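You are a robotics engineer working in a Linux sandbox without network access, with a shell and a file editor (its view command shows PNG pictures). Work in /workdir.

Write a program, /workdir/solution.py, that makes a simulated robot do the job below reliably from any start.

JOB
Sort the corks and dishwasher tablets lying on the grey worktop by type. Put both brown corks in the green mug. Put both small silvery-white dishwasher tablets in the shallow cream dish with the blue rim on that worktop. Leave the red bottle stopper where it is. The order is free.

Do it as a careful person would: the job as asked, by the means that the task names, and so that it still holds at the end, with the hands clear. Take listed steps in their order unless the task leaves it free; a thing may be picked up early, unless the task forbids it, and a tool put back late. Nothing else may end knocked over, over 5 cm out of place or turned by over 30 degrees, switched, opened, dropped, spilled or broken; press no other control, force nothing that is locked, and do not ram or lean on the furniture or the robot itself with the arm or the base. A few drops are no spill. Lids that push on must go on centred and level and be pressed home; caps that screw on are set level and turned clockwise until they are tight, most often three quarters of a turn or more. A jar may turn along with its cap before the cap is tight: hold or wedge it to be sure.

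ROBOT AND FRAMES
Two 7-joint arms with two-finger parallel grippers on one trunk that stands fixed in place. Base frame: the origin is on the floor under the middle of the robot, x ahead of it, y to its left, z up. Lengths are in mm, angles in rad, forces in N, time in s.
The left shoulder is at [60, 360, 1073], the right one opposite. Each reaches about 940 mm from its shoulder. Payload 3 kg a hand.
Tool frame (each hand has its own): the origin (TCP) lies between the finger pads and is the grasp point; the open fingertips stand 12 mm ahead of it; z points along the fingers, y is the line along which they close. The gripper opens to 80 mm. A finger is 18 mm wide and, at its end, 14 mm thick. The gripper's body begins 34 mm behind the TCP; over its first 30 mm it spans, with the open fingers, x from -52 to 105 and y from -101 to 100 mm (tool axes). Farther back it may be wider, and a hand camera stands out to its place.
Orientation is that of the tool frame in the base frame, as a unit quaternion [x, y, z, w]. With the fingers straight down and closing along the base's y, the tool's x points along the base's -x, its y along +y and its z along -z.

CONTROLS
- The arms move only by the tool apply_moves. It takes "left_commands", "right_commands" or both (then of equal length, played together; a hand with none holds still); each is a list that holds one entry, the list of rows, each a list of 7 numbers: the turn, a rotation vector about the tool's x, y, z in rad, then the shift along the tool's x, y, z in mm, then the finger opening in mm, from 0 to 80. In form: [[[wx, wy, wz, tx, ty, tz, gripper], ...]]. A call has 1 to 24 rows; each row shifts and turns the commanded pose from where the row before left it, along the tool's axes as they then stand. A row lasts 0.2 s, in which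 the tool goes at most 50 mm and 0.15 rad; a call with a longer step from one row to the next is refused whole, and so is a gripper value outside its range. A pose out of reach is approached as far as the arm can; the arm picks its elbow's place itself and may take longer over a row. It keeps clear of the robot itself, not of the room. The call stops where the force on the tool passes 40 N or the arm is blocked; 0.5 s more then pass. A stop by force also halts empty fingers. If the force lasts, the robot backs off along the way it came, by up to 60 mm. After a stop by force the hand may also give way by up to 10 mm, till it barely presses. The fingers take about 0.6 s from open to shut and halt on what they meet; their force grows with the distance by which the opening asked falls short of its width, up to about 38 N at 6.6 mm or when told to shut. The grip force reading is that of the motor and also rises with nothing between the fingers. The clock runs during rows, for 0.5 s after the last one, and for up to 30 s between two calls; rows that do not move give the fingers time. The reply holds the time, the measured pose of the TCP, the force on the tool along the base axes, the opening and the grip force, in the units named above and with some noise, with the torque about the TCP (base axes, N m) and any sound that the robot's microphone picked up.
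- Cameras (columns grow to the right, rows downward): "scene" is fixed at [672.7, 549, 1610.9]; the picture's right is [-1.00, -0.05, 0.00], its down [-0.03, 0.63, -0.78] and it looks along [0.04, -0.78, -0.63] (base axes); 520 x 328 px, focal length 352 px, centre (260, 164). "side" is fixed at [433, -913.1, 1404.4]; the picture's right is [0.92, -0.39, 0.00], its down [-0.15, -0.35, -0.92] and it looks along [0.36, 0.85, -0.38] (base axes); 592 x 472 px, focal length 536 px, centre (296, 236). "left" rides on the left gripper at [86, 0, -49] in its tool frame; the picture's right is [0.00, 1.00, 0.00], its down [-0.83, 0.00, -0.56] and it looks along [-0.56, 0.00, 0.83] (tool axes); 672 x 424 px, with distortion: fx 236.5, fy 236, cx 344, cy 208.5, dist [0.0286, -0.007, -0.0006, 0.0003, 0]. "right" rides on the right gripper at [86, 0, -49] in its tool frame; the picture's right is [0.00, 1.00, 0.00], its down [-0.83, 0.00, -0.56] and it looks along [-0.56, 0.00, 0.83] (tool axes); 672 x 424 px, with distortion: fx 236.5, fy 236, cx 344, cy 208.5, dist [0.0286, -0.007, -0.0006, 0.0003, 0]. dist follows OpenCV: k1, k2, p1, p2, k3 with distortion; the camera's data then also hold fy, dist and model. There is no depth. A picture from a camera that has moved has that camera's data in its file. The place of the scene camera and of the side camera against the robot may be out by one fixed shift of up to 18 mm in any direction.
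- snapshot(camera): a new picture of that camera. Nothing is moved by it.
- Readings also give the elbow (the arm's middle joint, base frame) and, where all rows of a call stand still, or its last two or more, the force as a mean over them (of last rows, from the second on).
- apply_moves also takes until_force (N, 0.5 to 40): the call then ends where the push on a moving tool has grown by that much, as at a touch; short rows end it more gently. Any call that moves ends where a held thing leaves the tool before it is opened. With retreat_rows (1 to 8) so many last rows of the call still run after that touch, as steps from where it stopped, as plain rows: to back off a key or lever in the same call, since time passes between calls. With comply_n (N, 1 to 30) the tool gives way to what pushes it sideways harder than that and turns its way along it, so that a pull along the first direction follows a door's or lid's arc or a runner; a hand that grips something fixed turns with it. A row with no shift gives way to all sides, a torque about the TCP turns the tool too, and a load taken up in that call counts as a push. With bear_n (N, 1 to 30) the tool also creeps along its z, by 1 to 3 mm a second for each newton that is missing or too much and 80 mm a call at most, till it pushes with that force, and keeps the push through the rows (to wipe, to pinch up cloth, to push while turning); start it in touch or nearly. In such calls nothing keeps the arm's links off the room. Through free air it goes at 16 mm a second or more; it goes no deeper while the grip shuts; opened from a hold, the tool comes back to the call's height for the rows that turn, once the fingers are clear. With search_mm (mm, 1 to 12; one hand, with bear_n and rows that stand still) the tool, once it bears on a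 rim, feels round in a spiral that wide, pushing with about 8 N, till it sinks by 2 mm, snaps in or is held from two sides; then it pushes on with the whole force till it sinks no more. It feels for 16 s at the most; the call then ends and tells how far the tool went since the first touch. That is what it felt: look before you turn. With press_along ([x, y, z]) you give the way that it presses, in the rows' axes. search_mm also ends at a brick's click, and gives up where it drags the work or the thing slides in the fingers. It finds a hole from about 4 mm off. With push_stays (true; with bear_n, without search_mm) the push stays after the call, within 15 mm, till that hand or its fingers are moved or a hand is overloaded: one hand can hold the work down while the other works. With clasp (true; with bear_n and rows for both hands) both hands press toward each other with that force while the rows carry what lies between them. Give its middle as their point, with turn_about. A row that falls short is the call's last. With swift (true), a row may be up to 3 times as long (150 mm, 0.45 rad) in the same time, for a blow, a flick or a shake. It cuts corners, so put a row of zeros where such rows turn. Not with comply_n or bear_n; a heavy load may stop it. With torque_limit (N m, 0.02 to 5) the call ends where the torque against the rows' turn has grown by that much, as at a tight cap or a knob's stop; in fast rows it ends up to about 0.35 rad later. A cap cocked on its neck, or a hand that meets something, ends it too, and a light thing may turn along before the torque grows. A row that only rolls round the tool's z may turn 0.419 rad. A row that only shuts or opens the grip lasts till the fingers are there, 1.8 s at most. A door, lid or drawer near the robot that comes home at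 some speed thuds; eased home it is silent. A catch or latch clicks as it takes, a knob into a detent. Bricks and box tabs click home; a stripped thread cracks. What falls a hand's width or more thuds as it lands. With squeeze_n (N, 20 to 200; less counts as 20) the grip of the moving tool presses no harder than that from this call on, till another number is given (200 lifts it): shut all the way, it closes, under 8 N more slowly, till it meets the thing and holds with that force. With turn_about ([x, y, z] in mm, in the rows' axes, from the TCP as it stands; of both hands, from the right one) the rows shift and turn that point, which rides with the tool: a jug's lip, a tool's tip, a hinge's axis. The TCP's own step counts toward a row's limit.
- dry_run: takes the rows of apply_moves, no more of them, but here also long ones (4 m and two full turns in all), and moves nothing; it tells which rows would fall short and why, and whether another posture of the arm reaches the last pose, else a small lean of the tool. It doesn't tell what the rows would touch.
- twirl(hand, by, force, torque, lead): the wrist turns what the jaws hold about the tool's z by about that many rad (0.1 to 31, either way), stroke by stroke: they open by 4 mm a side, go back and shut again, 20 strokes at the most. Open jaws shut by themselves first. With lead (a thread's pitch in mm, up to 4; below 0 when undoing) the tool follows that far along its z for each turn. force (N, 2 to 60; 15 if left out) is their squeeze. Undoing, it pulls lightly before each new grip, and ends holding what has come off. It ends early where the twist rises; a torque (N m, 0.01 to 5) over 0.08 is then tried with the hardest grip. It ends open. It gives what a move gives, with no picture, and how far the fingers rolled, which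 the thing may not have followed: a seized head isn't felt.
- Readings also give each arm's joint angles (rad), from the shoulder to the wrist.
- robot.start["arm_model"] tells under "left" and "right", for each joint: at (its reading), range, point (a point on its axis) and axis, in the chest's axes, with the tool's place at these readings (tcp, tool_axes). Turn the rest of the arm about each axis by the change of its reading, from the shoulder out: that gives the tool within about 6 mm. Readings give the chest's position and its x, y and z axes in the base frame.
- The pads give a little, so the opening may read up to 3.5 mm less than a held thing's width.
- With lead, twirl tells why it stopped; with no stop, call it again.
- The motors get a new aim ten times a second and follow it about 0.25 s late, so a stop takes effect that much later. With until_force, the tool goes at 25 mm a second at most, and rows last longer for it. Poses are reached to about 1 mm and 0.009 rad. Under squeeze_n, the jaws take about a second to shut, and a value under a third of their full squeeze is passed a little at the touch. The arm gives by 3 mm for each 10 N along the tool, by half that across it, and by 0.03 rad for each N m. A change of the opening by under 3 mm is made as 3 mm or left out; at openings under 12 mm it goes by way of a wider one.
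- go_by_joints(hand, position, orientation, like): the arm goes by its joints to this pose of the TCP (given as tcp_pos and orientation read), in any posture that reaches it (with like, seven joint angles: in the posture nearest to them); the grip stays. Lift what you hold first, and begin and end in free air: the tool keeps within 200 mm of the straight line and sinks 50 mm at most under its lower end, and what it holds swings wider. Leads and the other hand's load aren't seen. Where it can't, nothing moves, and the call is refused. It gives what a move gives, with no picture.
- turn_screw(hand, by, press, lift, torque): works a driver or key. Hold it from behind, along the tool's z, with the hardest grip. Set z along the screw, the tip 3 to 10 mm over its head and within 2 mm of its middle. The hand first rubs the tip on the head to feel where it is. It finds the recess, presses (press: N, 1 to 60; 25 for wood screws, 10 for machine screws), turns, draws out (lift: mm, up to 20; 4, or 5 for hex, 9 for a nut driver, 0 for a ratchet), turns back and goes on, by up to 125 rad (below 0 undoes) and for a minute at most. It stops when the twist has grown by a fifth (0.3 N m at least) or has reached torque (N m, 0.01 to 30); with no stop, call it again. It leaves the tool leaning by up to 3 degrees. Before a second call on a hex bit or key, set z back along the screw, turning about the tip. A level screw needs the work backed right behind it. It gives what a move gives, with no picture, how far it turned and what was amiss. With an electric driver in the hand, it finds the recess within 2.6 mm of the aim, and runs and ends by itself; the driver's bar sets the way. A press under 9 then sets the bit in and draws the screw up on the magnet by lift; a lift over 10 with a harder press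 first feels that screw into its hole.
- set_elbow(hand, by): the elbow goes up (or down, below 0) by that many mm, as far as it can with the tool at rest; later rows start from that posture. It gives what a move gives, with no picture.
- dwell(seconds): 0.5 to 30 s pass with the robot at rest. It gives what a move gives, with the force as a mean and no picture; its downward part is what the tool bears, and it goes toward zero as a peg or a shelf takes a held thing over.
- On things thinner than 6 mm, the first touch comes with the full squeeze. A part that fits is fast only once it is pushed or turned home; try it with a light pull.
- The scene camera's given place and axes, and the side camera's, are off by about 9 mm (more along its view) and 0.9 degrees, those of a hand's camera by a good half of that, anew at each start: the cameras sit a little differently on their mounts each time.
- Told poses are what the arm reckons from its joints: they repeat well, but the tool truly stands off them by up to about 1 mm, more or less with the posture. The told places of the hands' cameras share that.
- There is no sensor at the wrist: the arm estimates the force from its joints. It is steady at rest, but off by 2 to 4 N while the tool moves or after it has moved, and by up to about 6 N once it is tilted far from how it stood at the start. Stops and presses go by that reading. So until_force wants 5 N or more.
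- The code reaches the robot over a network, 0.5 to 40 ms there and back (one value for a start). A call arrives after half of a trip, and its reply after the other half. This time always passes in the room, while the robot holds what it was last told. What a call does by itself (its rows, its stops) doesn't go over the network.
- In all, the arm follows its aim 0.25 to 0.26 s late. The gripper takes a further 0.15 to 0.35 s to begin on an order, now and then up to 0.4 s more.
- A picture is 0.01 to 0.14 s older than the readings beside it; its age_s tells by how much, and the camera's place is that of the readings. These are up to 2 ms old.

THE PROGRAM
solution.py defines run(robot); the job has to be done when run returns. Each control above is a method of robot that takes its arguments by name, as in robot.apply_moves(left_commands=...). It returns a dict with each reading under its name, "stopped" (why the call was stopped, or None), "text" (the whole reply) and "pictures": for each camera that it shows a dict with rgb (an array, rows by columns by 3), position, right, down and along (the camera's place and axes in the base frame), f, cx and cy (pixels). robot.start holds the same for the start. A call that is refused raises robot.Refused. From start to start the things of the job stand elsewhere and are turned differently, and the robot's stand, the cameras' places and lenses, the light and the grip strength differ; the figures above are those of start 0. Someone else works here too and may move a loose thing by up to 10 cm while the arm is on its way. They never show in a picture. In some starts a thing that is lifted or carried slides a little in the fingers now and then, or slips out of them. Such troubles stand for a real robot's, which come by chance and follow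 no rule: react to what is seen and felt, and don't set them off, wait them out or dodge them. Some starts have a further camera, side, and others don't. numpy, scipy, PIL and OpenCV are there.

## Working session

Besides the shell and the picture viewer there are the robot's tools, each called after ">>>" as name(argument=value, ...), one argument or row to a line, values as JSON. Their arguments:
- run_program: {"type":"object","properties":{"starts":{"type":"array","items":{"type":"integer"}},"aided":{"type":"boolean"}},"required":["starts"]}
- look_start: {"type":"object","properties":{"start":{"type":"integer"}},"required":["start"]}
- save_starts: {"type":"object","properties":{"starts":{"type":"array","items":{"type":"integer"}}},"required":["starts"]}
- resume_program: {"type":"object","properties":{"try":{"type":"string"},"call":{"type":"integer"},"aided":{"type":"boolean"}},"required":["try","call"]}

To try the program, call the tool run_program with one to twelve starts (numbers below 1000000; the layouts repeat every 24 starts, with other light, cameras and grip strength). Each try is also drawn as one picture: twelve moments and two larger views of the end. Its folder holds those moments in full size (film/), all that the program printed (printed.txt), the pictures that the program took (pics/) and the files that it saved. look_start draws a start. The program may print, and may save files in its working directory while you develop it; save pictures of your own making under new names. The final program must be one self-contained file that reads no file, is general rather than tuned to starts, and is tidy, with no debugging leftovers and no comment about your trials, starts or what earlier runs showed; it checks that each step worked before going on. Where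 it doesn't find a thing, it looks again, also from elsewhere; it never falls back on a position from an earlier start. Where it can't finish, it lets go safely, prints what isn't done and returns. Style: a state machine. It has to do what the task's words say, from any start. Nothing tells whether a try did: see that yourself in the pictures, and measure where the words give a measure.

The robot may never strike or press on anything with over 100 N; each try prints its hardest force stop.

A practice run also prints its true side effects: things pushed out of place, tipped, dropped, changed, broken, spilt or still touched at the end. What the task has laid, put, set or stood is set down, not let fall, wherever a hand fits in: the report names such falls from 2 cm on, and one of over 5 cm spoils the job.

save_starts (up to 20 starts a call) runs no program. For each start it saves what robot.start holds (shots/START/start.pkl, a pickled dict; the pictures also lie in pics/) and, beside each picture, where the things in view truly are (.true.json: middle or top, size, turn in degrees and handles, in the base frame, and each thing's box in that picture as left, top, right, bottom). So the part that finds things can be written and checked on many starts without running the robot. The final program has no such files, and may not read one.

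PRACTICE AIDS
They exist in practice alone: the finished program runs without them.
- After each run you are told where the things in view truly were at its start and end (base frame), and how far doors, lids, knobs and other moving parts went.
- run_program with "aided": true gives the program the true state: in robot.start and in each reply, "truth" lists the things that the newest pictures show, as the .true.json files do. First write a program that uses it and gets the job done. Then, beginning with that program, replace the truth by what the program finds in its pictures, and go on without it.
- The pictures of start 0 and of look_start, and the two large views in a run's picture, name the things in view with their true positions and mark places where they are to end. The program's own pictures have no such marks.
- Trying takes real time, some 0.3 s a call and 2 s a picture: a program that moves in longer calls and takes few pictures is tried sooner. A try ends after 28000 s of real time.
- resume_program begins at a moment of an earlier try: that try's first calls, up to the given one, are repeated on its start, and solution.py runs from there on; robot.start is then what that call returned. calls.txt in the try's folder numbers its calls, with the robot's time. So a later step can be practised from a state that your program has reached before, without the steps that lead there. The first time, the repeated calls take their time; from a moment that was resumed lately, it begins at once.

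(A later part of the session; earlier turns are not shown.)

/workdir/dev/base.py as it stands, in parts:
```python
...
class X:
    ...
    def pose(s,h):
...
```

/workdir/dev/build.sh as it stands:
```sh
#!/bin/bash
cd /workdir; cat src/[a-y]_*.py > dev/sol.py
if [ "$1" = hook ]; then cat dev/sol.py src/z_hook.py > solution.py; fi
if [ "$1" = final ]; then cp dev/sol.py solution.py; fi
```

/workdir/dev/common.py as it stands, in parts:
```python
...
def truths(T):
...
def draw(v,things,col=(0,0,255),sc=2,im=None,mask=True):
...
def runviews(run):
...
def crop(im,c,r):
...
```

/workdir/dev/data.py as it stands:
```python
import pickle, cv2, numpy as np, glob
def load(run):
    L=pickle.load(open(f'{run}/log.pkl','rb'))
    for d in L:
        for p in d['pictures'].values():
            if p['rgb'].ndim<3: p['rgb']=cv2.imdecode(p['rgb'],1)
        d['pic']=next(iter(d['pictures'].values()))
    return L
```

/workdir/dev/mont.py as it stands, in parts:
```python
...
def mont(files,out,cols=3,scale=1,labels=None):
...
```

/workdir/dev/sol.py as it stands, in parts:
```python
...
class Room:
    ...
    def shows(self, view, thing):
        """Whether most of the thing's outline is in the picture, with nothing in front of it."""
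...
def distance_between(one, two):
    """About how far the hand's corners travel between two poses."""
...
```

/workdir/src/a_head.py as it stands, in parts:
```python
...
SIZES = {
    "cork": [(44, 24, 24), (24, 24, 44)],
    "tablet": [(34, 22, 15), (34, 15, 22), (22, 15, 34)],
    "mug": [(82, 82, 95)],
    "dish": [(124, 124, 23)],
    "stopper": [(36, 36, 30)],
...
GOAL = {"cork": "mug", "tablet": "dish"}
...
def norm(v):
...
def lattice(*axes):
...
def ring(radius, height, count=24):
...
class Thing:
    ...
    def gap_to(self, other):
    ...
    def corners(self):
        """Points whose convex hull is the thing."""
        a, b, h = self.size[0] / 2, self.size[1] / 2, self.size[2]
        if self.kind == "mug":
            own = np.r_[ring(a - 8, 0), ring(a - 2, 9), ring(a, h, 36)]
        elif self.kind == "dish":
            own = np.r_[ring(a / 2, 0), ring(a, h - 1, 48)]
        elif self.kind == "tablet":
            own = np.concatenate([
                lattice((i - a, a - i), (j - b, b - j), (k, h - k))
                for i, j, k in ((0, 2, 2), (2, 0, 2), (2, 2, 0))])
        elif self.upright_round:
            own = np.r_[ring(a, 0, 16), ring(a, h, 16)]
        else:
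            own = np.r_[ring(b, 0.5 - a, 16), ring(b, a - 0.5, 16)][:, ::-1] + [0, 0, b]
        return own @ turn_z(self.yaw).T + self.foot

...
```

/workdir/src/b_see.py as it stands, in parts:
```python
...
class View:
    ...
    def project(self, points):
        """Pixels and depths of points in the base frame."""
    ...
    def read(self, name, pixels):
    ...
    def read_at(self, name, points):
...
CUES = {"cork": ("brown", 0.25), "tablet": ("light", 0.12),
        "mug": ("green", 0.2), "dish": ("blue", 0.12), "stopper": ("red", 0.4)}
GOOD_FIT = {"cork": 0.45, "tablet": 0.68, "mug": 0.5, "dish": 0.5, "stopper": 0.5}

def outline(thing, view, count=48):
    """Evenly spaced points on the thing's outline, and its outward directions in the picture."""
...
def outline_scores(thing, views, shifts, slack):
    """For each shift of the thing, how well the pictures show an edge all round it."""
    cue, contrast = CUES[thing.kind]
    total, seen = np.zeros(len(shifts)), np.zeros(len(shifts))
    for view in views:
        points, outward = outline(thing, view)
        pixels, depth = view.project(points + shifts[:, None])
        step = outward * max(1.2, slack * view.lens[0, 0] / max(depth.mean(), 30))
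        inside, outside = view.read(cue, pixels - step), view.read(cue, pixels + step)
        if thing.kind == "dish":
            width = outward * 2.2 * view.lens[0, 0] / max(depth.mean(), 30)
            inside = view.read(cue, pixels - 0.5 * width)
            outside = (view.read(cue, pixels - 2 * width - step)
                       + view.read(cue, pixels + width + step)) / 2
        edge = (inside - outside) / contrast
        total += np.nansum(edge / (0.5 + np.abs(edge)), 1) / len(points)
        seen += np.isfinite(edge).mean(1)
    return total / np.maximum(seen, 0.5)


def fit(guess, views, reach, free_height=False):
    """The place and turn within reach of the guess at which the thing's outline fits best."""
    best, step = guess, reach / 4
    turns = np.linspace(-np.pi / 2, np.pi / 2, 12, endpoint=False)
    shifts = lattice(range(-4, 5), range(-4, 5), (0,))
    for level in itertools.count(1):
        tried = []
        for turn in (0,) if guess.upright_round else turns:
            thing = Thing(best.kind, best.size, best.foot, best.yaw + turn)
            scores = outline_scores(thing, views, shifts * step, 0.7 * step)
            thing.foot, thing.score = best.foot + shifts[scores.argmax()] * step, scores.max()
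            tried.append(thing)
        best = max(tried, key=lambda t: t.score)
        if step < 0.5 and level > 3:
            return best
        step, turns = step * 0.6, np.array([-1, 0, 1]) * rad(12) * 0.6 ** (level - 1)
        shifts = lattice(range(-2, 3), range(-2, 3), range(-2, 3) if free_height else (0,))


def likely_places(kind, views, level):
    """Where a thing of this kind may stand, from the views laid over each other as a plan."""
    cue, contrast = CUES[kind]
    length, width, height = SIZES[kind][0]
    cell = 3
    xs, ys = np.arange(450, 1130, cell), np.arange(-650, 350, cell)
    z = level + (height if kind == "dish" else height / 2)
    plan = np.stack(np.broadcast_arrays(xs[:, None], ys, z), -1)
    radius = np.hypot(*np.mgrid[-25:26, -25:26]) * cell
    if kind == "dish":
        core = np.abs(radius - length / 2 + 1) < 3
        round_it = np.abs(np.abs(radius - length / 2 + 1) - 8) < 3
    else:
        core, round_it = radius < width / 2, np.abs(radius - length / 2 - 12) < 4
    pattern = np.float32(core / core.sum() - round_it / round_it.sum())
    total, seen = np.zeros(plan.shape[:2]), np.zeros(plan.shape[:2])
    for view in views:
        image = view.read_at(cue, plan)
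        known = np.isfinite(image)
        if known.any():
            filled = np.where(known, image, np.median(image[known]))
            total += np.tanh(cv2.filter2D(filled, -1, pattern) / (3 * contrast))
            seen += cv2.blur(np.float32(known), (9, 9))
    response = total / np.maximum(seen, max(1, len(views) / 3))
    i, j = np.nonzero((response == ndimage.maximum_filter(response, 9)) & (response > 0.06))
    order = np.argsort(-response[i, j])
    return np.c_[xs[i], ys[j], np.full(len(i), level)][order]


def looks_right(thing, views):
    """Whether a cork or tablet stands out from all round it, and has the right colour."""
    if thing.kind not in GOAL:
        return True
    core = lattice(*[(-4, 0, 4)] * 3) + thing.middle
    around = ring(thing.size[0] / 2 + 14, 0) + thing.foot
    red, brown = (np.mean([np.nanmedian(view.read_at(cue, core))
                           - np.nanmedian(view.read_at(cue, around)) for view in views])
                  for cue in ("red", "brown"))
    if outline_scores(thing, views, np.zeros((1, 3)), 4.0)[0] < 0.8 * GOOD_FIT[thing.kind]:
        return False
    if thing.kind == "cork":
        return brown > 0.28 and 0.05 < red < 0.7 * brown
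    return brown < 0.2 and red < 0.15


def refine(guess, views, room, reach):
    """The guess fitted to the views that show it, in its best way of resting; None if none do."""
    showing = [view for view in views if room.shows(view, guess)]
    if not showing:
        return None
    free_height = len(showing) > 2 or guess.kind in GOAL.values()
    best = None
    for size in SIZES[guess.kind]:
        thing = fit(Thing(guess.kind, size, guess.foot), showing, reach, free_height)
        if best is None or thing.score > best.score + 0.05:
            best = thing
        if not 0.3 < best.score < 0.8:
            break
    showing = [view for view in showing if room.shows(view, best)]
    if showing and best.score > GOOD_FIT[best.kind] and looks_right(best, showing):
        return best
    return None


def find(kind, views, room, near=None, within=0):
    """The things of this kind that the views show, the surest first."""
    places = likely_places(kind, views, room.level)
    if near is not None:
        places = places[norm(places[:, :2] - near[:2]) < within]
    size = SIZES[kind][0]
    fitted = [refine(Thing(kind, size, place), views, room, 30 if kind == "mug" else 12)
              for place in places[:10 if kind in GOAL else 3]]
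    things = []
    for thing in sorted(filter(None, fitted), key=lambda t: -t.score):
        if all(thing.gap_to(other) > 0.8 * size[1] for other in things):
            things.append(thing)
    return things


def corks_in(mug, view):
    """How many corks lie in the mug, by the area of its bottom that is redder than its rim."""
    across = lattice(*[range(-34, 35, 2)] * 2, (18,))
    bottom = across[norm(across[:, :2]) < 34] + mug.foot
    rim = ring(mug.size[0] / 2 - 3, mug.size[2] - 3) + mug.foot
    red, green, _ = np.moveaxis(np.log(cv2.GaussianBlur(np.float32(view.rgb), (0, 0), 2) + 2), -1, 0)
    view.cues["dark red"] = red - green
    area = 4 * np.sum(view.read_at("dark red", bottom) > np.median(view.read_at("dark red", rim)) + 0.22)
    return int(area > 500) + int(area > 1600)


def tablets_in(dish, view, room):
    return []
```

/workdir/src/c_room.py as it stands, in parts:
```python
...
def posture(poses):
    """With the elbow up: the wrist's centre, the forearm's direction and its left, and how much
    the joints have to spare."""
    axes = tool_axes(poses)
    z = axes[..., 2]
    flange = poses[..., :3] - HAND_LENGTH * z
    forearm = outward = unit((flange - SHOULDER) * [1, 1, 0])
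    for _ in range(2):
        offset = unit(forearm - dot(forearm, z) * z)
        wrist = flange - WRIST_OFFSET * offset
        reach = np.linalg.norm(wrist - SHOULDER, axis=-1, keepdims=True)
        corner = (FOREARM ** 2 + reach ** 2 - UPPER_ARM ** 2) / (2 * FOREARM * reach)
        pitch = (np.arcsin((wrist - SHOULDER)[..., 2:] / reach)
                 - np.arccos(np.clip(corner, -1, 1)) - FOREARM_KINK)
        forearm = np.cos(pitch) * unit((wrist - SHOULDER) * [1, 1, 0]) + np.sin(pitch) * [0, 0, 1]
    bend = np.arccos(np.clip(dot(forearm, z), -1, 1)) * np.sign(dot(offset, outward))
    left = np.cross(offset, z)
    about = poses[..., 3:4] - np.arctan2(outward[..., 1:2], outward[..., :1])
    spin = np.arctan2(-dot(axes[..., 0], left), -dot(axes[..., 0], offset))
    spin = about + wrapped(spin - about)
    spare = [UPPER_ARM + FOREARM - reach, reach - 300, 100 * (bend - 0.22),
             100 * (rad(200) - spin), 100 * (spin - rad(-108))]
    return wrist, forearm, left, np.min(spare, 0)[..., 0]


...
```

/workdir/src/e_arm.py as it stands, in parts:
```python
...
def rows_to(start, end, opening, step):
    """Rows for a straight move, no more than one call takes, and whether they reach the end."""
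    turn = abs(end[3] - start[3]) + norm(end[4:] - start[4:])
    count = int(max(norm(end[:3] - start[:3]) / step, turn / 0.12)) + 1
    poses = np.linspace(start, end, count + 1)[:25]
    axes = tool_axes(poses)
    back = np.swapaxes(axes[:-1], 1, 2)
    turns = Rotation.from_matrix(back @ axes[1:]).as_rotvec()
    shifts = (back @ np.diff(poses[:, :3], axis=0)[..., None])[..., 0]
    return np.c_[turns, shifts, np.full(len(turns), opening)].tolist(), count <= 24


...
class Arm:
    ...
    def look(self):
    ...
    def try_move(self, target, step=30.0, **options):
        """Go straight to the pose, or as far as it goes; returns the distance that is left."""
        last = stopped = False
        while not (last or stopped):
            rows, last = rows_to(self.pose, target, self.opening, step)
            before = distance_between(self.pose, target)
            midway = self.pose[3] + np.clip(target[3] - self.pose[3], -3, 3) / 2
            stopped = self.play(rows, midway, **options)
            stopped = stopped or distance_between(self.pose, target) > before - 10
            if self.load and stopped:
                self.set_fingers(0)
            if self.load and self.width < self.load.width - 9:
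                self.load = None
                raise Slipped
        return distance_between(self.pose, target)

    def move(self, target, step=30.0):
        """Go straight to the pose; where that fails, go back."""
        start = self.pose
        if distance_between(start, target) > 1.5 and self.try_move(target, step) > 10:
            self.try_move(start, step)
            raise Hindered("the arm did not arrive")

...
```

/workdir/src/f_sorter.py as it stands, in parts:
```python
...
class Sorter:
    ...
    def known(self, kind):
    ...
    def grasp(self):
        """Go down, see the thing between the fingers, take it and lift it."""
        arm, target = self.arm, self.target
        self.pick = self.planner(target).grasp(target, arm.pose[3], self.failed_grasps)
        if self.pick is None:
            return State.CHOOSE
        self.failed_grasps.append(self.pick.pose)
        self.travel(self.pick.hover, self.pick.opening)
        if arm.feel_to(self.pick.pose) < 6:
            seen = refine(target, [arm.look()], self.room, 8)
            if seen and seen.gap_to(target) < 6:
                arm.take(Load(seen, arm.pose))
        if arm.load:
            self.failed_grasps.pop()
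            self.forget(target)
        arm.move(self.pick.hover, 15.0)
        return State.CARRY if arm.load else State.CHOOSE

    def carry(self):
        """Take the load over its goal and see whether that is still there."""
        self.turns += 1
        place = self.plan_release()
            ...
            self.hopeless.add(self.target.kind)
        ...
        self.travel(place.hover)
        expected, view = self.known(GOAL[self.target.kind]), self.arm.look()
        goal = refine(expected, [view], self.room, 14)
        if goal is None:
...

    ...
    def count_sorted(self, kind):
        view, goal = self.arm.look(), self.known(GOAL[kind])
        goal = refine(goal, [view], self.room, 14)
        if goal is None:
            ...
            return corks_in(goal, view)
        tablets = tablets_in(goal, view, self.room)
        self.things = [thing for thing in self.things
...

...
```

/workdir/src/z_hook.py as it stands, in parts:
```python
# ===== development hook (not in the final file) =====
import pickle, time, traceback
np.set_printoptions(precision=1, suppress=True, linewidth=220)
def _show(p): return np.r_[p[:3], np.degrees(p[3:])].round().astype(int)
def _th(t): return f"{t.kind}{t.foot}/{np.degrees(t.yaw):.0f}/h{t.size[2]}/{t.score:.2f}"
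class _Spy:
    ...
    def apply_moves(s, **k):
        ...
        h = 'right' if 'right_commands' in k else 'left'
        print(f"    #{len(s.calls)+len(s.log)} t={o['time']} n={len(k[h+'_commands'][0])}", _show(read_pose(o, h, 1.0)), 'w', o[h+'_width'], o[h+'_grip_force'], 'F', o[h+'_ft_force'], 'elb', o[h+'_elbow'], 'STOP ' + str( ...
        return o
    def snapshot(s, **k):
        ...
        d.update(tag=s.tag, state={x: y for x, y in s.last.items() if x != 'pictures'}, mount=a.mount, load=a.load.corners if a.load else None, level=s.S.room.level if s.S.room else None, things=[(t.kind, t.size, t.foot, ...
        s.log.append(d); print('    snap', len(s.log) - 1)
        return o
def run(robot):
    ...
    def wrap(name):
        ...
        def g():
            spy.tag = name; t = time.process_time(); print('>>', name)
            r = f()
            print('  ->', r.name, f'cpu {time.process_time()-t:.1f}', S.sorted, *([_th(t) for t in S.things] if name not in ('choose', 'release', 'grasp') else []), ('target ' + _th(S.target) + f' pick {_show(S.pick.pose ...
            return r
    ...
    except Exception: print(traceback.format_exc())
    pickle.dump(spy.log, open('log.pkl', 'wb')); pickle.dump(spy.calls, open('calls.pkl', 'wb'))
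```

```bash
cd /workdir && python3 - <<'E'
b=open('src/b_see.py').read()
b=b.replace("step = outward * max(1.2, slack * view.lens[0, 0] / max(depth.mean(), 30))","scale = view.lens[0, 0] / max(depth.mean(), 30)\n        step = outward * max(1.2, max(slack, 1.0) * scale)")
b=b.replace("width = outward * 2.2 * view.lens[0, 0] / max(depth.mean(), 30)","width = outward * 2.2 * scale")
b=b.replace('''def likely_places(kind, views, level):''','''def likely_places(kind, views, level, edge):''')
b=b.replace("xs, ys = np.arange(450, 1130, cell), np.arange(-650, 350, cell)","xs, ys = np.arange(edge - 60, edge + 580, cell), np.arange(-650, 350, cell)")
b=b.replace("    i, j = np.nonzero((response == ndimage","    response[xs < edge - 10] = 0\n    i, j = np.nonzero((response == ndimage")
b=b.replace("likely_places(kind, views, room.level)","likely_places(kind, views, room.level, room.edge)")
open('src/b_see.py','w').write(b)
a=open('src/a_head.py').read()
a=a.replace("((0, 2, 2), (2, 0, 2), (2, 2, 0))","((0.3, 2.3, 2.3), (2.3, 0.3, 2.3), (2.3, 2.3, 0.3))")
open('src/a_head.py','w').write(a)
c=open('src/c_room.py').read()
c=c.replace("100 * (bend - 0.22)","25 * (bend - 0.19)")
open('src/c_room.py','w').write(c)
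e=open('src/e_arm.py').read()
e=e.replace("            stopped = stopped or distance_between(self.pose, target) > before - 10\n","")
e=e.replace("            before = distance_between(self.pose, target)\n","")
e=e.replace('''        last = stopped = False
        while not (last or stopped):
''','''        for _ in range(4):
''')
e=e.replace('''                raise Slipped
''','''                raise Slipped
            if last or stopped:
                break
''')
e=e.replace("distance_between(start, target) > 1.5","distance_between(start, target) > 4")
open('src/e_arm.py','w').write(e)
E
bash dev/build.sh
cat > dev/t7.py <<'E'
from common import *
L,V=runviews('runs/007_start0'); out=[]
for i in (14,22,24,28,32,36,38,43):
    v=V[i]; T=truths(L[i]['truth']); t=min(T,key=lambda t:norm(t.foot-v.pose[:3]))
    f=fit(t,[v],8)
    print(i,f.foot-t.foot,round(f.score,2),outline_scores(f,[v],np.zeros((1,3)),4.)[0].round(2),looks_right(f,[v]))
t=Thing('stopper',(36,36,30),np.array([906,-252,894.]))
for i in (1,2,10,11,15,16,64):
    v=V[i]; f=fit(t,[v],8); print(i,f.foot,f.score)
    out.append(crop(draw(v,[t],sc=4),v.project(t.middle)[0]*4,160))
print(likely_places('stopper',V[:13],890,555))
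mont(out,'out/m.png',4)
E
python3 dev/t7.py
```

```text
14 [ 0.  -0.7  0. ] 0.73 0.8 True
22 [-1.2  0.   0. ] 0.76 0.67 True
24 [ 0.3 -0.9  0. ] 0.86 0.87 True
28 [0. 0. 0.] 0.67 0.52 False
32 [-1.1  1.3  0. ] 0.88 0.89 True
36 [-0.8 -0.5  0. ] 0.87 0.91 True
38 [-0.8 -1.2  0. ] 0.9 0.92 True
43 [-0.8 -0.7  0. ] 0.93 0.92 True
1 [ 909.5 -251.1  894. ] 0.6010475158691406
2 [ 910.3 -251.6  894. ] 0.6117449402809143
10 [ 912.9 -254.9  894. ] 0.444099098443985
11 [ 906.3 -253.2  894. ] 0.5123580098152161
15 [ 904.9 -254.   894. ] 0.5840032696723938
16 [ 907.9 -251.9  894. ] 0.08103829622268677
64 [ 903.7 -252.   894. ] 0.5540308356285095
[[ 906 -254  890]
 [ 639 -152  890]
 [ 729 -329  890]
 [ 567 -593  890]
 [ 570 -524  890]
 [ 690 -521  890]
 [ 792 -545  890]]
```

View /workdir/out/m.png

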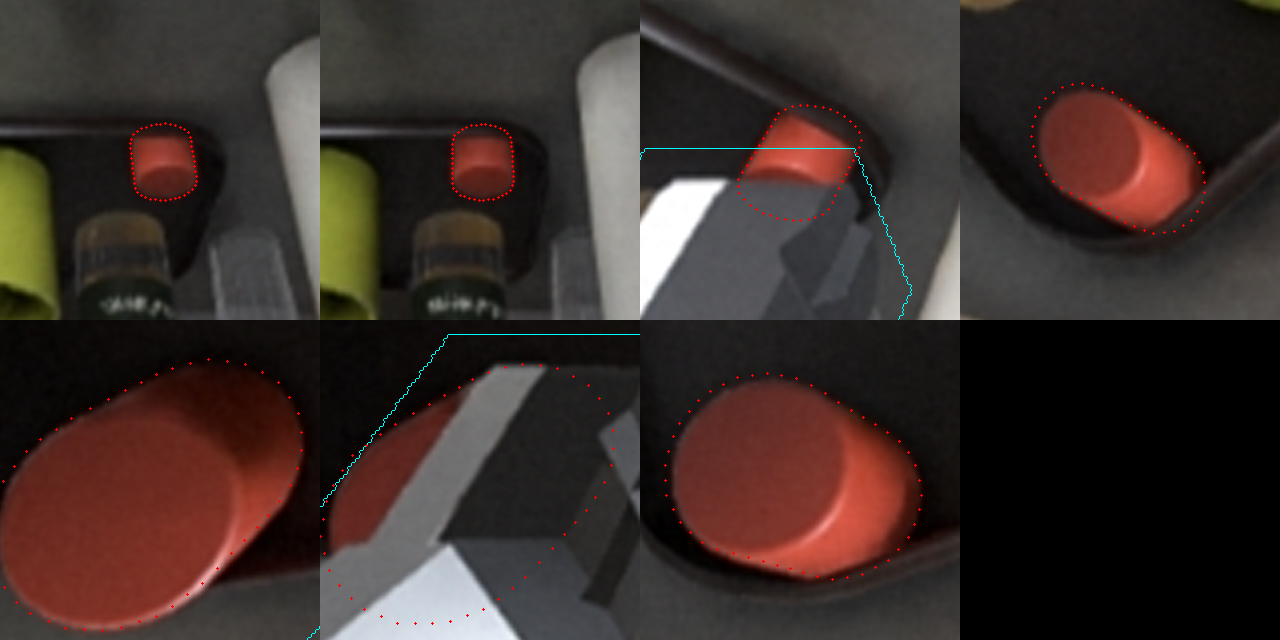

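```bash
cd /workdir && cat > dev/t8.py <<'E'
from common import *
import sys
run=sys.argv[1]; L,V=runviews(run); print({k:v for k,v in L[0]['pic'].items() if k!='rgb'})
for i,(d,v) in enumerate(zip(L,V)):
    if i>12 and d['tag'] not in('review','search','approach'): continue
    T=[t for t in truths(d['truth']) if t.kind in GOAL and t.foot[2]<891.5]; o=[]
    for t in T:
        if np.isfinite(v.read_at('light',outline(t,v)[0])).mean()<.9: continue
        f=fit(t,[v],8); o.append((v.project(f.middle)[0]-v.project(t.middle)[0]))
    print(i,d['tag'],d['pic'].get('age_s'),*o)
E
python3 dev/t8.py runs/007_start0 | head -32
```

```text
{'position': array([ 442.9, -440.5, 1240.3]), 'right': array([0., 1., 0.]), 'down': array([ 0.6, -0. ,  0.8]), 'along': array([ 0.8,  0. , -0.6]), 'f': 236.5, 'cx': 344.0, 'cy': 208.5, 'fy': 236.0, 'dist': array([ 0., -0., -0.,  0.,  0.]), 'model': 'radial', 'age_s': 0.019}
0 survey 0.019 [-0.5 -0.8] [-0.2 -0.8] [0. 0.] [-0.1 -0.3]
1 survey 0.03 [-0.1 -0.8] [-0.1 -1. ] [ 0.4 -0.4] [ 0.1 -0.3]
2 survey 0.021 [-0.1 -1.3] [ 0.1 -1.4] [ 0.4 -0.5] [-0.1 -0.6]
3 survey 0.047 [-0.4 -0.7] [ 0.  -1.2] [-0.2 -0.3] [-0.2 -0.4]
4 survey 0.03 [-0.4 -0.8] [-0.2 -1.2] [ 0.  -0.3] [-0.6 -0.3]
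5 survey 0.022 [ 0.1 -0.8] [ 0.1 -1.3] [0.5 0. ] [-0.4 -0.5]
6 survey 0.047 [ 0.4 -1.5] [ 0.2 -1.2] [-0.  -0.7] [-0.2 -0.7]
7 survey 0.049 [ 0.5 -0.6] [ 0.1 -0.7] [-0.5 -0.2] [-0.6 -0.1]
8 survey 0.043 [-0.5 -1.1] [-0.6 -0.7] [-0.3 -0.3] [-0.7 -0.1]
9 survey 0.037 [ 0.  -1.1] [ 0.5 -0.5] [-0.  -0.7]
10 survey 0.031 [ 0.2 -0.7] [ 0.7 -0.8] [0.4 0.3] [ 0.3 -0.3]
11 survey 0.05 [ 0.4 -0.7] [1.4 1.3] [0.7 0.8] [1.  0.7]
12 survey 0.044 [0.2 0.2] [-0.5  2.3] [0.  1.1] [0.3 1.3]
13 approach 0.037 [0.7 0.5]
17 approach 0.026 [0.5 0.7] [2.1 1.8]
21 approach 0.05 [1.1 0. ] [ 1.4 -0. ]
23 approach 0.023 [0.2 0.4]
25 approach 0.047 [-0.3  1.5] [0.3 1.1]
27 approach 0.023 [0. 0.] [ 0.2 -0.1]
29 approach 0.039 [0. 0.] [0. 0.]
31 approach 0.026 [1.7 0.3]
33 approach 0.035 [1.9 1.4] [1.3 1.5]
35 approach 0.02 [1.1 1.5] [0.7 1.7]
37 approach 0.043 [1.  1.4] [1.3 1.5]
42 approach 0.02 [1.5 2.2]
44 approach 0.028 [0.8 1.6]
46 approach 0.026 [0. 0.]
48 approach 0.032 [0.1 1.6]
53 search 0.048
54 approach 0.044
55 search 0.049
```

```bash
cd /workdir && python3 - <<'E'
b=open('src/b_see.py').read()
old=b[b.index('def looks_right('):b.index('def corks_in(')]
new='''def looks_right(thing, views):
    """Whether a cork or tablet stands out from all round it, and has the right colour."""
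    if thing.kind not in GOAL:
        return True
    core = lattice(*[(-4, 0, 4)] * 3) + thing.middle
    around = ring(thing.size[0] / 2 + 14, 0) + thing.foot
    red, brown = (np.mean([np.nanmedian(view.read_at(cue, core))
                           - np.nanmedian(view.read_at(cue, around)) for view in views])
                  for cue in ("red", "brown"))
    if outline_scores(thing, views, np.zeros((1, 3)), 4.0)[0] < 0.8 * GOOD_FIT[thing.kind]:
        return False
    if thing.kind == "cork":
        return brown > 0.28 and 0.05 < red < 0.7 * brown
    return brown < 0.2 and red < 0.15


def identify(kind, place, views, room):
    """The thing of this kind near the place, in the way of resting that fits best; or None."""
    guesses = [Thing(kind, size, place) for size in SIZES[kind]]
    showing = [view for view in views if room.shows(view, guesses[0])]
    if not showing:
        return None
    best = None
    for guess in guesses:
        thing = fit(guess, showing, 30 if kind == "mug" else 12)
        if best is None or thing.score > best.score + 0.05:
            best = thing
        if not 0.3 < best.score < 0.8:
            break
    showing = [view for view in showing if room.shows(view, best)]
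    if showing and best.score > GOOD_FIT[kind] and looks_right(best, showing):
        return best
    return None


def find(kind, views, room, near=None, within=0):
    """The things of this kind that the views show, the surest first."""
    places = likely_places(kind, views, room.level, room.edge)
    if near is not None:
        places = places[norm(places[:, :2] - near[:2]) < within]
    fitted = [identify(kind, place, views, room) for place in places[:10 if kind in GOAL else 3]]
    things = []
    for thing in sorted(filter(None, fitted), key=lambda t: -t.score):
        if all(thing.gap_to(other) > 0.8 * thing.size[1] for other in things):
            things.append(thing)
    return things


def find_again(thing, view, reach):
    """The known thing, fitted to a close view; None if it is no longer within reach of there."""
    again = fit(thing, [view], reach)
    return again if again.score > 0.75 * GOOD_FIT[thing.kind] else None


'''
b=b.replace(old,new)
b=b.replace('''def fit(guess, views, reach, free_height=False):
    """The place and turn within reach of the guess at which the thing's outline fits best."""
''','''def fit(guess, views, reach):
    """The place and turn within reach of the guess at which the thing's outline fits best."""
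    free_height = len(views) > 2 or guess.kind in GOAL.values()
''')
b=b.replace('"stopper": ("red", 0.4)','"stopper": ("red", 0.5)').replace('"stopper": 0.5}','"stopper": 0.33}')
b=b[:b.index('\n\ndef tablets_in')]
open('src/b_see.py','w').write(b)
f=open('src/f_sorter.py').read()
f=f.replace("refine(target, [arm.look()], self.room, 8)","find_again(target, arm.look(), 8)")
f=f.replace('''        expected, view = self.known(GOAL[self.target.kind]), self.arm.look()
        goal = refine(expected, [view], self.room, 14)''','''        expected = self.known(GOAL[self.target.kind])
        goal = find_again(expected, self.arm.look(), 14)''')
f=f.replace("goal = refine(goal, [view], self.room, 14)","goal = find_again(goal, view, 14)")
f=f.replace("tablets = tablets_in(goal, view, self.room)","tablets = list(filter(goal.holds, find(kind, [view], self.room, goal.foot, 60)))")
open('src/f_sorter.py','w').write(f)
e=open('src/e_arm.py').read()
e=e.replace('''    """Rows for a straight move, no more than one call takes, and whether they reach the end."""''','''    """One call's rows of a straight move, with a rest at the end, and whether they get there."""''')
e=e.replace("poses = np.linspace(start, end, count + 1)[:25]","poses = np.r_[np.linspace(start, end, count + 1), [end]][:25]")
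open('src/e_arm.py','w').write(e)
h=open('src/z_hook.py').read()
h=h.replace("import pickle, time, traceback\n","import pickle, time, traceback\n_T = []\ndef _p(*a): _T.append(' '.join(map(str, a)))\n")
h=h.replace('        print(f"    #','        _p(f"    #').replace("print('    snap'","_p('    snap'").replace("print('>>', name)","_p('>>', name); _S.append(name[:3].upper() if name in ('search', 'put_back') else name[:2])").replace("print('  ->'","_p('  ->'")
h=h.replace("_T = []","_T, _S = [], []")
h=h.replace("    pickle.dump(spy.log","    print(' '.join(_S)); open('trace.txt', 'w').write('\\n'.join(_T))\n    pickle.dump(spy.log")
open('src/z_hook.py','w').write(h)
E
bash dev/build.sh hook; python3 -c "import solution"
```

```text
(no output)
```

>>> run_program(
  starts=[1,2,3,6,9,10],
  aided=true,
)

```text
start 1: the program ran to its end; ended at 188 s after 100 calls; force stops 0; side effects: none; picture: runs/008_start1/film.png
truly, at the start (base frame, mm): cork middle [638.0, -150.0, 902.0], turned -90.0 degrees; mug middle [956.0, -373.0, 942.0], turned -70.0 degrees; cork middle [728.0, -330.0, 902.0], turned -90.0 degrees; dishwasher detergent tablet middle [688.0, -86.0, 897.0], turned 111.0 degrees; dishwasher tablet dish middle [662.0, 54.0, 902.0], turned -136.0 degrees; dishwasher detergent tablet middle [789.0, -280.0, 897.0], turned 138.0 degrees; bottle stopper middle [915.0, -261.0, 909.0], turned 144.0 degrees; tea towel middle [796.0, -507.0, 1126.0], its own corners [[759.0, -553.0, 891.0], [701.0, -553.0, 951.0], [793.0, -503.0, 1495.0], [761.0, -441.0, 1111.0]], 8% lying open; kitchen roll middle [850.0, -165.0, 1002.0], turned -90.0 degrees
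truly, at the end (base frame, mm): cork middle [961.0, -352.0, 912.0], turned -114.0 degrees; mug middle [956.0, -373.0, 942.0], turned -70.0 degrees; cork middle [951.0, -373.0, 921.0], turned -60.0 degrees; dishwasher detergent tablet middle [668.0, 36.0, 901.0], turned 111.0 degrees; dishwasher tablet dish middle [662.0, 54.0, 902.0], turned -136.0 degrees; dishwasher detergent tablet middle [665.0, 76.0, 903.0], turned -176.0 degrees; bottle stopper middle [915.0, -261.0, 909.0], turned 145.0 degrees; tea towel middle [796.0, -507.0, 1126.0], its own corners [[759.0, -553.0, 891.0], [701.0, -553.0, 951.0], [793.0, -503.0, 1495.0], [761.0, -441.0, 1111.0]], 8% lying open; kitchen roll middle [850.0, -165.0, 1002.0], turned -90.0 degrees
truly, parts that move: lamp button slides from 0 (shut) to 4 (open) mm: -0 at the start, -0 to -0 on the way, -0 at the end; cutlery drawer slides from 0 (shut) to 359 (open) mm: 0 at the start, 0 to 0 on the way, 0 at the end; utensil drawer slides from 0 (shut) to 359 (open) mm: 0 at the start, 0 to 0 on the way, 0 at the end; oven temperature dial turns from 0 (shut) to 260 (open) degrees: 0 at the start, 0 to 0 on the way, 0 at the end
su ch ap gr ca re ch ch ap gr ca re ch ch ap gr ca re ch ch ap gr ca re ch ch re re

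start 2: the program ran to its end; ended at 267 s after 155 calls; force stops 0; side effects: none; picture: runs/008_start2/film.png
truly, at the start (base frame, mm): cork middle [638.0, -200.0, 902.0], turned -90.0 degrees; mug middle [956.0, -423.0, 942.0], turned -70.0 degrees; cork middle [728.0, -380.0, 902.0], turned -90.0 degrees; dishwasher detergent tablet middle [729.0, -181.0, 897.0], turned -142.0 degrees; dishwasher tablet dish middle [711.0, 8.0, 902.0], turned 151.0 degrees; dishwasher detergent tablet middle [663.0, -321.0, 897.0], turned -63.0 degrees; bottle stopper middle [937.0, -301.0, 909.0], turned 105.0 degrees; tea towel middle [796.0, -557.0, 1126.0], its own corners [[759.0, -603.0, 891.0], [701.0, -603.0, 951.0], [793.0, -553.0, 1495.0], [761.0, -491.0, 1111.0]], 8% lying open; battery table lamp middle [909.0, 25.0, 1036.0], turned -90.0 degrees
truly, at the end (base frame, mm): cork middle [956.0, -412.0, 912.0], turned -130.0 degrees; mug middle [956.0, -423.0, 942.0], turned -70.0 degrees; cork middle [949.0, -422.0, 931.0], turned -79.0 degrees; dishwasher detergent tablet middle [722.0, -6.0, 901.0], turned -139.0 degrees; dishwasher tablet dish middle [711.0, 8.0, 902.0], turned 151.0 degrees; dishwasher detergent tablet middle [698.0, 23.0, 901.0], turned -49.0 degrees; bottle stopper middle [937.0, -301.0, 909.0], turned 105.0 degrees; kitchen roll middle [850.0, -215.0, 1002.0], turned -90.0 degrees; tea towel middle [796.0, -557.0, 1126.0], its own corners [[759.0, -603.0, 891.0], [701.0, -603.0, 951.0], [793.0, -553.0, 1495.0], [761.0, -491.0, 1111.0]], 8% lying open
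truly, parts that move: lamp button slides from 0 (shut) to 4 (open) mm: -0 at the start, -0 to -0 on the way, -0 at the end; cutlery drawer slides from 0 (shut) to 359 (open) mm: 0 at the start, 0 to 0 on the way, 0 at the end; utensil drawer slides from 0 (shut) to 359 (open) mm: 0 at the start, 0 to 0 on the way, 0 at the end
Not done: 1 cork(s) not seen in the mug.
Not done: 1 tablet(s) not seen in the dish.
su ch ap gr ca re ch ch ap gr ca re ch ch ap gr ca re ch ch ap gr ca re ch ch re ch ap ch SEA ch SEA ch SEA ch SEA ch SEA ch SEA ch SEA ch SEA ch SEA ch SEA ch SEA ch SEA ch SEA ch SEA ch SEA ch SEA ch SEA ch SEA ch SEA ch SEA ch SEA ch SEA ch SEA ch SEA ch SEA ch SEA ch SEA ch SEA ch SEA ch SEA ch re

start 3: the program ran to its end; ended at 207 s after 106 calls; force stops 0; side effects: none; picture: runs/008_start3/film.png
truly, at the start (base frame, mm): cork middle [638.0, -200.0, 902.0], turned -90.0 degrees; mug middle [956.0, -423.0, 942.0], turned -70.0 degrees; cork middle [728.0, -380.0, 902.0], turned -90.0 degrees; dishwasher detergent tablet middle [691.0, -125.0, 897.0], turned -99.0 degrees; dishwasher tablet dish middle [679.0, 1.0, 902.0], turned -17.0 degrees; dishwasher detergent tablet middle [805.0, -334.0, 897.0], turned -128.0 degrees; bottle stopper middle [925.0, -300.0, 909.0], turned -90.0 degrees; tea towel middle [796.0, -557.0, 1126.0], its own corners [[759.0, -603.0, 891.0], [701.0, -603.0, 951.0], [793.0, -553.0, 1495.0], [761.0, -491.0, 1111.0]], 8% lying open
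truly, at the end (base frame, mm): cork middle [961.0, -402.0, 912.0], turned -114.0 degrees; mug middle [956.0, -423.0, 942.0], turned -70.0 degrees; cork middle [946.0, -421.0, 917.0], turned -60.0 degrees; dishwasher detergent tablet middle [675.0, -15.0, 901.0], turned -95.0 degrees; dishwasher tablet dish middle [679.0, 1.0, 902.0], turned -17.0 degrees; dishwasher detergent tablet middle [669.0, 18.0, 909.0], turned -77.0 degrees; bottle stopper middle [925.0, -300.0, 909.0], turned -90.0 degrees; kitchen roll middle [850.0, -215.0, 1002.0], turned -90.0 degrees; tea towel middle [796.0, -557.0, 1126.0], its own corners [[759.0, -603.0, 891.0], [701.0, -603.0, 951.0], [793.0, -553.0, 1495.0], [761.0, -491.0, 1111.0]], 8% lying open
truly, parts that move: lamp button slides from 0 (shut) to 4 (open) mm: -0 at the start, -0 to -0 on the way, -0 at the end; cutlery drawer slides from 0 (shut) to 359 (open) mm: 0 at the start, 0 to 0 on the way, 0 at the end; utensil drawer slides from 0 (shut) to 359 (open) mm: 0 at the start, 0 to 0 on the way, 0 at the end; oven temperature dial turns from 0 (shut) to 260 (open) degrees: 0 at the start, 0 to 0 on the way, 0 at the end
su ch ap gr ca re ch ch ap gr ca re ch ch ap gr ca re ch ch ap gr ca re ch ch re re

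start 6: the program ran to its end; ended at 188 s after 101 calls; force stops 0; side effects: none; picture: runs/008_start6/film.png
truly, at the start (base frame, mm): cork middle [638.0, -200.0, 902.0], turned -90.0 degrees; mug middle [956.0, -423.0, 942.0], turned -70.0 degrees; cork middle [728.0, -380.0, 902.0], turned -90.0 degrees; dishwasher detergent tablet middle [802.0, -95.0, 897.0], turned -78.0 degrees; dishwasher tablet dish middle [701.0, 7.0, 902.0], turned 83.0 degrees; dishwasher detergent tablet middle [778.0, -229.0, 897.0], turned -56.0 degrees; bottle stopper middle [925.0, -300.0, 909.0], turned -90.0 degrees; tea towel middle [796.0, -557.0, 1126.0], its own corners [[759.0, -603.0, 891.0], [701.0, -603.0, 951.0], [793.0, -553.0, 1495.0], [761.0, -491.0, 1111.0]], 8% lying open; battery table lamp middle [909.0, 25.0, 1036.0], turned -90.0 degrees
truly, at the end (base frame, mm): cork middle [960.0, -401.0, 934.0], turned -105.0 degrees; mug middle [956.0, -423.0, 942.0], turned -70.0 degrees; cork middle [959.0, -408.0, 912.0], turned -101.0 degrees; dishwasher detergent tablet middle [721.0, 6.0, 901.0], turned -81.0 degrees; dishwasher tablet dish middle [701.0, 7.0, 902.0], turned 83.0 degrees; dishwasher detergent tablet middle [682.0, 5.0, 901.0], turned 3.0 degrees; bottle stopper middle [925.0, -300.0, 909.0], turned -90.0 degrees; kitchen roll middle [850.0, -215.0, 1002.0], turned -90.0 degrees; tea towel middle [796.0, -557.0, 1126.0], its own corners [[759.0, -603.0, 891.0], [701.0, -603.0, 951.0], [793.0, -553.0, 1495.0], [761.0, -491.0, 1111.0]], 8% lying open
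truly, parts that move: lamp button slides from 0 (shut) to 4 (open) mm: -0 at the start, -0 to -0 on the way, -0 at the end; cutlery drawer slides from 0 (shut) to 359 (open) mm: 0 at the start, 0 to 0 on the way, 0 at the end; utensil drawer slides from 0 (shut) to 359 (open) mm: 0 at the start, 0 to 0 on the way, 0 at the end; oven temperature dial turns from 0 (shut) to 260 (open) degrees: 0 at the start, 0 to 0 on the way, 0 at the end
su ch ap gr ca re ch ch ap gr ca re ch ch ap gr ca re ch ch ap gr ca re ch ch re re

start 9: the program ran to its end; ended at 213 s after 107 calls; force stops 0; side effects: none; picture: runs/008_start9/film.png
truly, at the start (base frame, mm): cork middle [688.0, -150.0, 902.0], turned -90.0 degrees; mug middle [1006.0, -373.0, 942.0], turned -70.0 degrees; cork middle [778.0, -330.0, 902.0], turned -90.0 degrees; dishwasher detergent tablet middle [796.0, -52.0, 897.0], turned -8.0 degrees; dishwasher tablet dish middle [750.0, 80.0, 902.0], turned -43.0 degrees; dishwasher detergent tablet middle [814.0, -274.0, 897.0], turned 42.0 degrees; bottle stopper middle [975.0, -250.0, 909.0], turned -90.0 degrees; tea towel middle [846.0, -507.0, 1126.0], its own corners [[809.0, -553.0, 891.0], [751.0, -553.0, 951.0], [843.0, -503.0, 1495.0], [811.0, -441.0, 1111.0]], 8% lying open
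truly, at the end (base frame, mm): cork middle [1002.0, -366.0, 912.0], turned -115.0 degrees; mug middle [1006.0, -373.0, 942.0], turned -70.0 degrees; cork middle [1007.0, -341.0, 912.0], turned 63.0 degrees; dishwasher detergent tablet middle [732.0, 81.0, 901.0], turned -5.0 degrees; dishwasher tablet dish middle [750.0, 80.0, 902.0], turned -43.0 degrees; dishwasher detergent tablet middle [778.0, 77.0, 906.0], turned 153.0 degrees; bottle stopper middle [975.0, -250.0, 909.0], turned -90.0 degrees; tea towel middle [846.0, -507.0, 1126.0], its own corners [[809.0, -553.0, 891.0], [751.0, -553.0, 951.0], [843.0, -503.0, 1495.0], [811.0, -441.0, 1111.0]], 8% lying open; kitchen roll middle [900.0, -165.0, 1002.0], turned -90.0 degrees
truly, parts that move: lamp button slides from 0 (shut) to 4 (open) mm: -0 at the start, -0 to -0 on the way, -0 at the end; utensil drawer slides from 0 (shut) to 359 (open) mm: 0 at the start, 0 to 0 on the way, 0 at the end; cutlery drawer slides from 0 (shut) to 359 (open) mm: 0 at the start, 0 to 0 on the way, 0 at the end; oven temperature dial turns from 0 (shut) to 260 (open) degrees: 0 at the start, 0 to 0 on the way, 0 at the end
su ch ap gr ca re ch ch ap gr ca re ch ch ap gr ca re ch ch ap gr ca re ch ch re re

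start 10: the program ran to its end; ended at 255 s after 133 calls; force stops 0; side effects: none; picture: runs/008_start10/film.png
truly, at the start (base frame, mm): cork middle [638.0, -150.0, 902.0], turned -90.0 degrees; mug middle [956.0, -373.0, 942.0], turned -70.0 degrees; cork middle [728.0, -330.0, 902.0], turned -90.0 degrees; dishwasher detergent tablet middle [783.0, -108.0, 897.0], turned 53.0 degrees; dishwasher tablet dish middle [741.0, 36.0, 902.0], turned 7.0 degrees; dishwasher detergent tablet middle [805.0, -285.0, 897.0], turned 91.0 degrees; bottle stopper middle [930.0, -231.0, 909.0], turned 81.0 degrees
truly, at the end (base frame, mm): cork middle [957.0, -347.0, 912.0], turned -81.0 degrees; mug middle [956.0, -373.0, 942.0], turned -70.0 degrees; cork middle [957.0, -366.0, 927.0], turned -147.0 degrees; dishwasher detergent tablet middle [753.0, 53.0, 901.0], turned 144.0 degrees; dishwasher tablet dish middle [741.0, 36.0, 902.0], turned 7.0 degrees; dishwasher detergent tablet middle [730.0, 20.0, 901.0], turned 45.0 degrees; bottle stopper middle [930.0, -231.0, 909.0], turned 81.0 degrees; tea towel middle [796.0, -507.0, 1126.0], its own corners [[759.0, -553.0, 891.0], [701.0, -553.0, 951.0], [793.0, -503.0, 1495.0], [761.0, -441.0, 1111.0]], 8% lying open; kitchen roll middle [850.0, -165.0, 1002.0], turned -90.0 degrees
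truly, parts that move: lamp button slides from 0 (shut) to 4 (open) mm: -0 at the start, -0 to -0 on the way, -0 at the end; cutlery drawer slides from 0 (shut) to 359 (open) mm: 0 at the start, 0 to 0 on the way, 0 at the end; utensil drawer slides from 0 (shut) to 359 (open) mm: 0 at the start, 0 to 0 on the way, 0 at the end
su ch ap gr ca re ch ch ap gr ch ap gr ca re ch ch ap gr ca re ch ch ap gr ch ap gr ch ap gr ch ap gr ch ap gr ca re ch ch re re
```

```bash
cd /workdir && grep -n -A12 ">> review" runs/008_start2/trace.txt | cut -c1-400 | head -16; grep -E -A6 ">> grasp" runs/008_start10/trace.txt | grep -v -E "^--|>> ca|>> ch" | cut -c1-200 | sed -n 7,60p
```

```text
149:>> review
150-    #97 t=191.4 n=13 [ 579 -101 1180  180   35    0] w 80.0 0.1 F [-2.1, -0.5, 0.5] elb [55.9, -316.8, 1397.0]  
151-    snap 29
152-    #99 t=194.2 n=11 [ 580 -320 1181  140   23  -19] w 80.0 0.0 F [-1.5, 1.6, -0.8] elb [36.0, -317.0, 1395.9]  
153-    snap 30
154-    #101 t=198.8 n=20 [ 580 -280 1120   45    0    0] w 80.0 0.1 F [-1.2, -1.5, -0.1] elb [108.9, -334.0, 1394.9]  
155-    snap 31
156-  -> CHOOSE cpu 0.8 {'cork': 1, 'tablet': 1} cork[ 668.1 -573.9  891.6]/3/h24/0.46 tablet[1018.4 -336.9  891.6]/9/h34/0.70 mug[ 938.4 -402.7  900.3]/0/h95/0.78 dish[711.2   7.  893. ]/0/h23/0.72 stopper[ 940.8 -302.   891.6]/0/h30/0.49  
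157->> choose
158-  -> APPROACH cpu 0.2 {'cork': 1, 'tablet': 1} target cork[ 668.1 -573.9  891.6]/3/h24/0.46 pick [ 660 -574  908    3   15    1] 82 
159->> approach
160-    #103 t=202.9 n=13 [ 640 -576  981    3   15    0] w 40.9 0.0 F [-1.0, -1.0, 0.0] elb [190.1, -435.1, 1363.0]  
161-    snap 32
>> grasp
    #50 t=94.0 n=20 [ 805 -286  907   90    0    8] w 39.9 0.1 F [-1.0, 0.5, 0.8] elb [343.9, -336.8, 1233.1]  
    snap 18
    #52 t=95.8 n=6 [ 804 -296  981   90    0    7] w 39.9 0.1 F [0.0, 1.3, 0.3] elb [330.1, -341.9, 1256.0]  
  -> CHOOSE cpu 0.2 {'cork': 1, 'tablet': 0} target tablet[ 805.2 -285.8  891.1]/-90/h15/0.92 pick [ 805 -287  907   90    0    7] 1 
  -> APPROACH cpu 0.5 {'cork': 1, 'tablet': 0} target cork[ 729.8 -330.4  891.1]/0/h24/0.71 pick [ 721 -330  908  180   15    0] 10 
>> grasp
    #57 t=109.3 n=20 [ 722 -331  907  180   15    0] w 42.9 0.1 F [-0.4, 0.7, 0.5] elb [272.0, -368.1, 1320.9]  
    snap 20
    #59 t=111.5 n=4 [ 722 -331  907  180   15    0] w 22.5 20.9 F [0.1, 0.3, 0.3] elb [272.0, -367.9, 1322.0]  
    #60 t=113.4 n=7 [ 702 -330  980  180   15    0] w 22.5 20.9 F [-0.5, -0.1, 0.8] elb [225.0, -366.0, 1355.0]  
  -> CARRY cpu 0.2 {'cork': 1, 'tablet': 0} target cork[ 729.6 -330.4  891.1]/0/h24/0.71 pick [ 721 -330  908  180   15    0] 10 
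>> grasp
    #77 t=146.6 n=2 [ 805 -285  980   75    0    0] w 49.2 0.1 F [1.3, -1.0, 1.7] elb [330.9, -319.9, 1251.0]  
    #78 t=151.2 n=20 [ 805 -286  907   75    0    0] w 49.2 0.1 F [0.3, -0.9, 1.3] elb [343.1, -314.0, 1229.7]  
    snap 24
    #80 t=153.5 n=4 [ 805 -285  907   75    0    0] w 21.3 22.1 F [0.2, 0.6, 0.3] elb [343.1, -314.0, 1229.7]  
    #81 t=155.3 n=6 [ 804 -286  980   75    0    0] w 21.3 22.8 F [1.3, 0.1, 0.1] elb [331.0, -318.0, 1251.0]  
  -> CARRY cpu 0.2 {'cork': 2, 'tablet': 0} target tablet[ 804.6 -285.8  891.1]/-90/h15/0.92 pick [ 805 -286  906   75    0    0] 12 
>> grasp
    #94 t=183.1 n=20 [ 780 -106  907  -37   12   -9] w 52.5 0.0 F [0.7, -0.9, 0.4] elb [297.9, -197.9, 1227.9]  
    snap 28
    #96 t=185.1 n=7 [766 -94 980 -37  12  -9] w 52.5 0.1 F [1.1, 0.3, 1.1] elb [275.9, -203.9, 1262.0]  
  -> CHOOSE cpu 0.2 {'cork': 2, 'tablet': 1} target tablet[ 782.4 -106.6  891.1]/53/h15/0.90 pick [ 781 -106  908  -37   12   -9] 43 
  -> APPROACH cpu 0.1 {'cork': 2, 'tablet': 1} target tablet[ 782.4 -106.6  891.1]/53/h15/0.90 pick [ 781 -106  908  -37   12   -9] 58 
>> grasp
    #98 t=187.1 n=5 [ 763 -100  980  -20   14   -5] w 57.6 0.1 F [1.1, -0.1, 0.5] elb [273.1, -219.1, 1276.9]  
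    #99 t=191.6 n=20 [ 781 -106  908  -20   14   -5] w 57.6 0.0 F [0.4, 0.0, 1.3] elb [297.1, -209.0, 1239.1]  
    snap 30
    #101 t=193.4 n=6 [ 763 -100  980  -20   14   -5] w 57.6 0.0 F [1.3, 0.4, 0.8] elb [271.1, -217.0, 1277.1]  
  -> CHOOSE cpu 0.2 {'cork': 2, 'tablet': 1} target tablet[ 783.  -107.   891.1]/55/h15/0.90 pick [ 782 -106  908  -20   14   -5] 56 
>> grasp
    #104 t=200.4 n=20 [ 783 -107  908  -50    5   -5] w 57.6 0.1 F [-0.2, -0.9, 0.2] elb [315.0, -208.9, 1209.8]  
    snap 32
    #106 t=202.2 n=6 [776 -99 981 -50   5  -6] w 57.6 0.0 F [1.1, 0.0, 1.7] elb [300.8, -213.0, 1237.0]  
  -> CHOOSE cpu 0.2 {'cork': 2, 'tablet': 1} target tablet[ 783.  -107.4  891.1]/55/h15/0.91 pick [ 783 -107  907  -50    5   -6] 70 
  -> APPROACH cpu 0.1 {'cork': 2, 'tablet': 1} target tablet[ 783.  -107.4  891.1]/55/h15/0.91 pick [ 782 -107  908  -20   14   -5] 72 
>> grasp
    #109 t=206.2 n=5 [766 -94 980 -38  12  -9] w 52.5 0.1 F [0.2, -1.1, 2.0] elb [276.0, -202.3, 1259.9]  
    #110 t=210.8 n=20 [ 782 -106  906  -38   12   -9] w 52.5 0.0 F [-1.1, -1.3, 0.7] elb [299.1, -198.0, 1225.0]  
    snap 34
    #112 t=212.8 n=7 [765 -94 980 -37  12  -9] w 52.5 0.1 F [0.1, -0.2, 0.8] elb [275.9, -203.9, 1262.1]  
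  -> CHOOSE cpu 0.2 {'cork': 2, 'tablet': 1} target tablet[ 782.2 -107.3  891.1]/53/h15/0.91 pick [ 781 -106  908  -37   12   -9] 74 
>> grasp
    #115 t=216.4 n=5 [767 -94 981 -36  12  -8] w 52.5 0.0 F [0.1, -0.8, 0.6] elb [276.0, -202.0, 1261.0]  
    #116 t=220.9 n=20 [ 782 -106  907  -36   12   -9] w 52.5 0.1 F [0.1, 0.2, -0.3] elb [300.1, -198.0, 1224.0]  
    snap 36
    #118 t=223.3 n=4 [ 782 -106  907  -36   12   -9] w 33.6 20.9 F [-0.6, 0.4, 0.9] elb [298.0, -197.1, 1225.9]  
    #119 t=225.2 n=7 [767 -95 980 -36  12  -9] w 33.6 20.1 F [2.1, -0.6, 1.3] elb [277.0, -203.1, 1259.9]  
  -> CARRY cpu 0.2 {'cork': 2, 'tablet': 1} target tablet[ 783.1 -107.   891.1]/54/h15/0.90 pick [ 782 -106  908  -36   12   -9] 76 
```

```bash
cd /workdir && cat > dev/t9.py <<'E'
from common import *
import sys
out=[];lab=[]
for run in sys.argv[1:]:
    L,V=runviews(run)
    I=[i for i,d in enumerate(L) if d['tag']=='check']
    for i in I:
        v=V[i]; th=[Thing(*t) for t in L[i]['things']]; g=min([t for t in th if t.kind in('mug','dish')],key=lambda t:norm(t.foot-v.pose[:3]))
        im=np.uint8(255*(v.rgb[...,::-1]/255)**.7)
        out.append(crop(im,v.project(g.middle)[0],125)); lab.append(f'{run[-3:]} {i}')
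mont(out,'out/m.png',8,1,lab)
E
python3 dev/t9.py runs/008_start*
```

```text
(no output)
```

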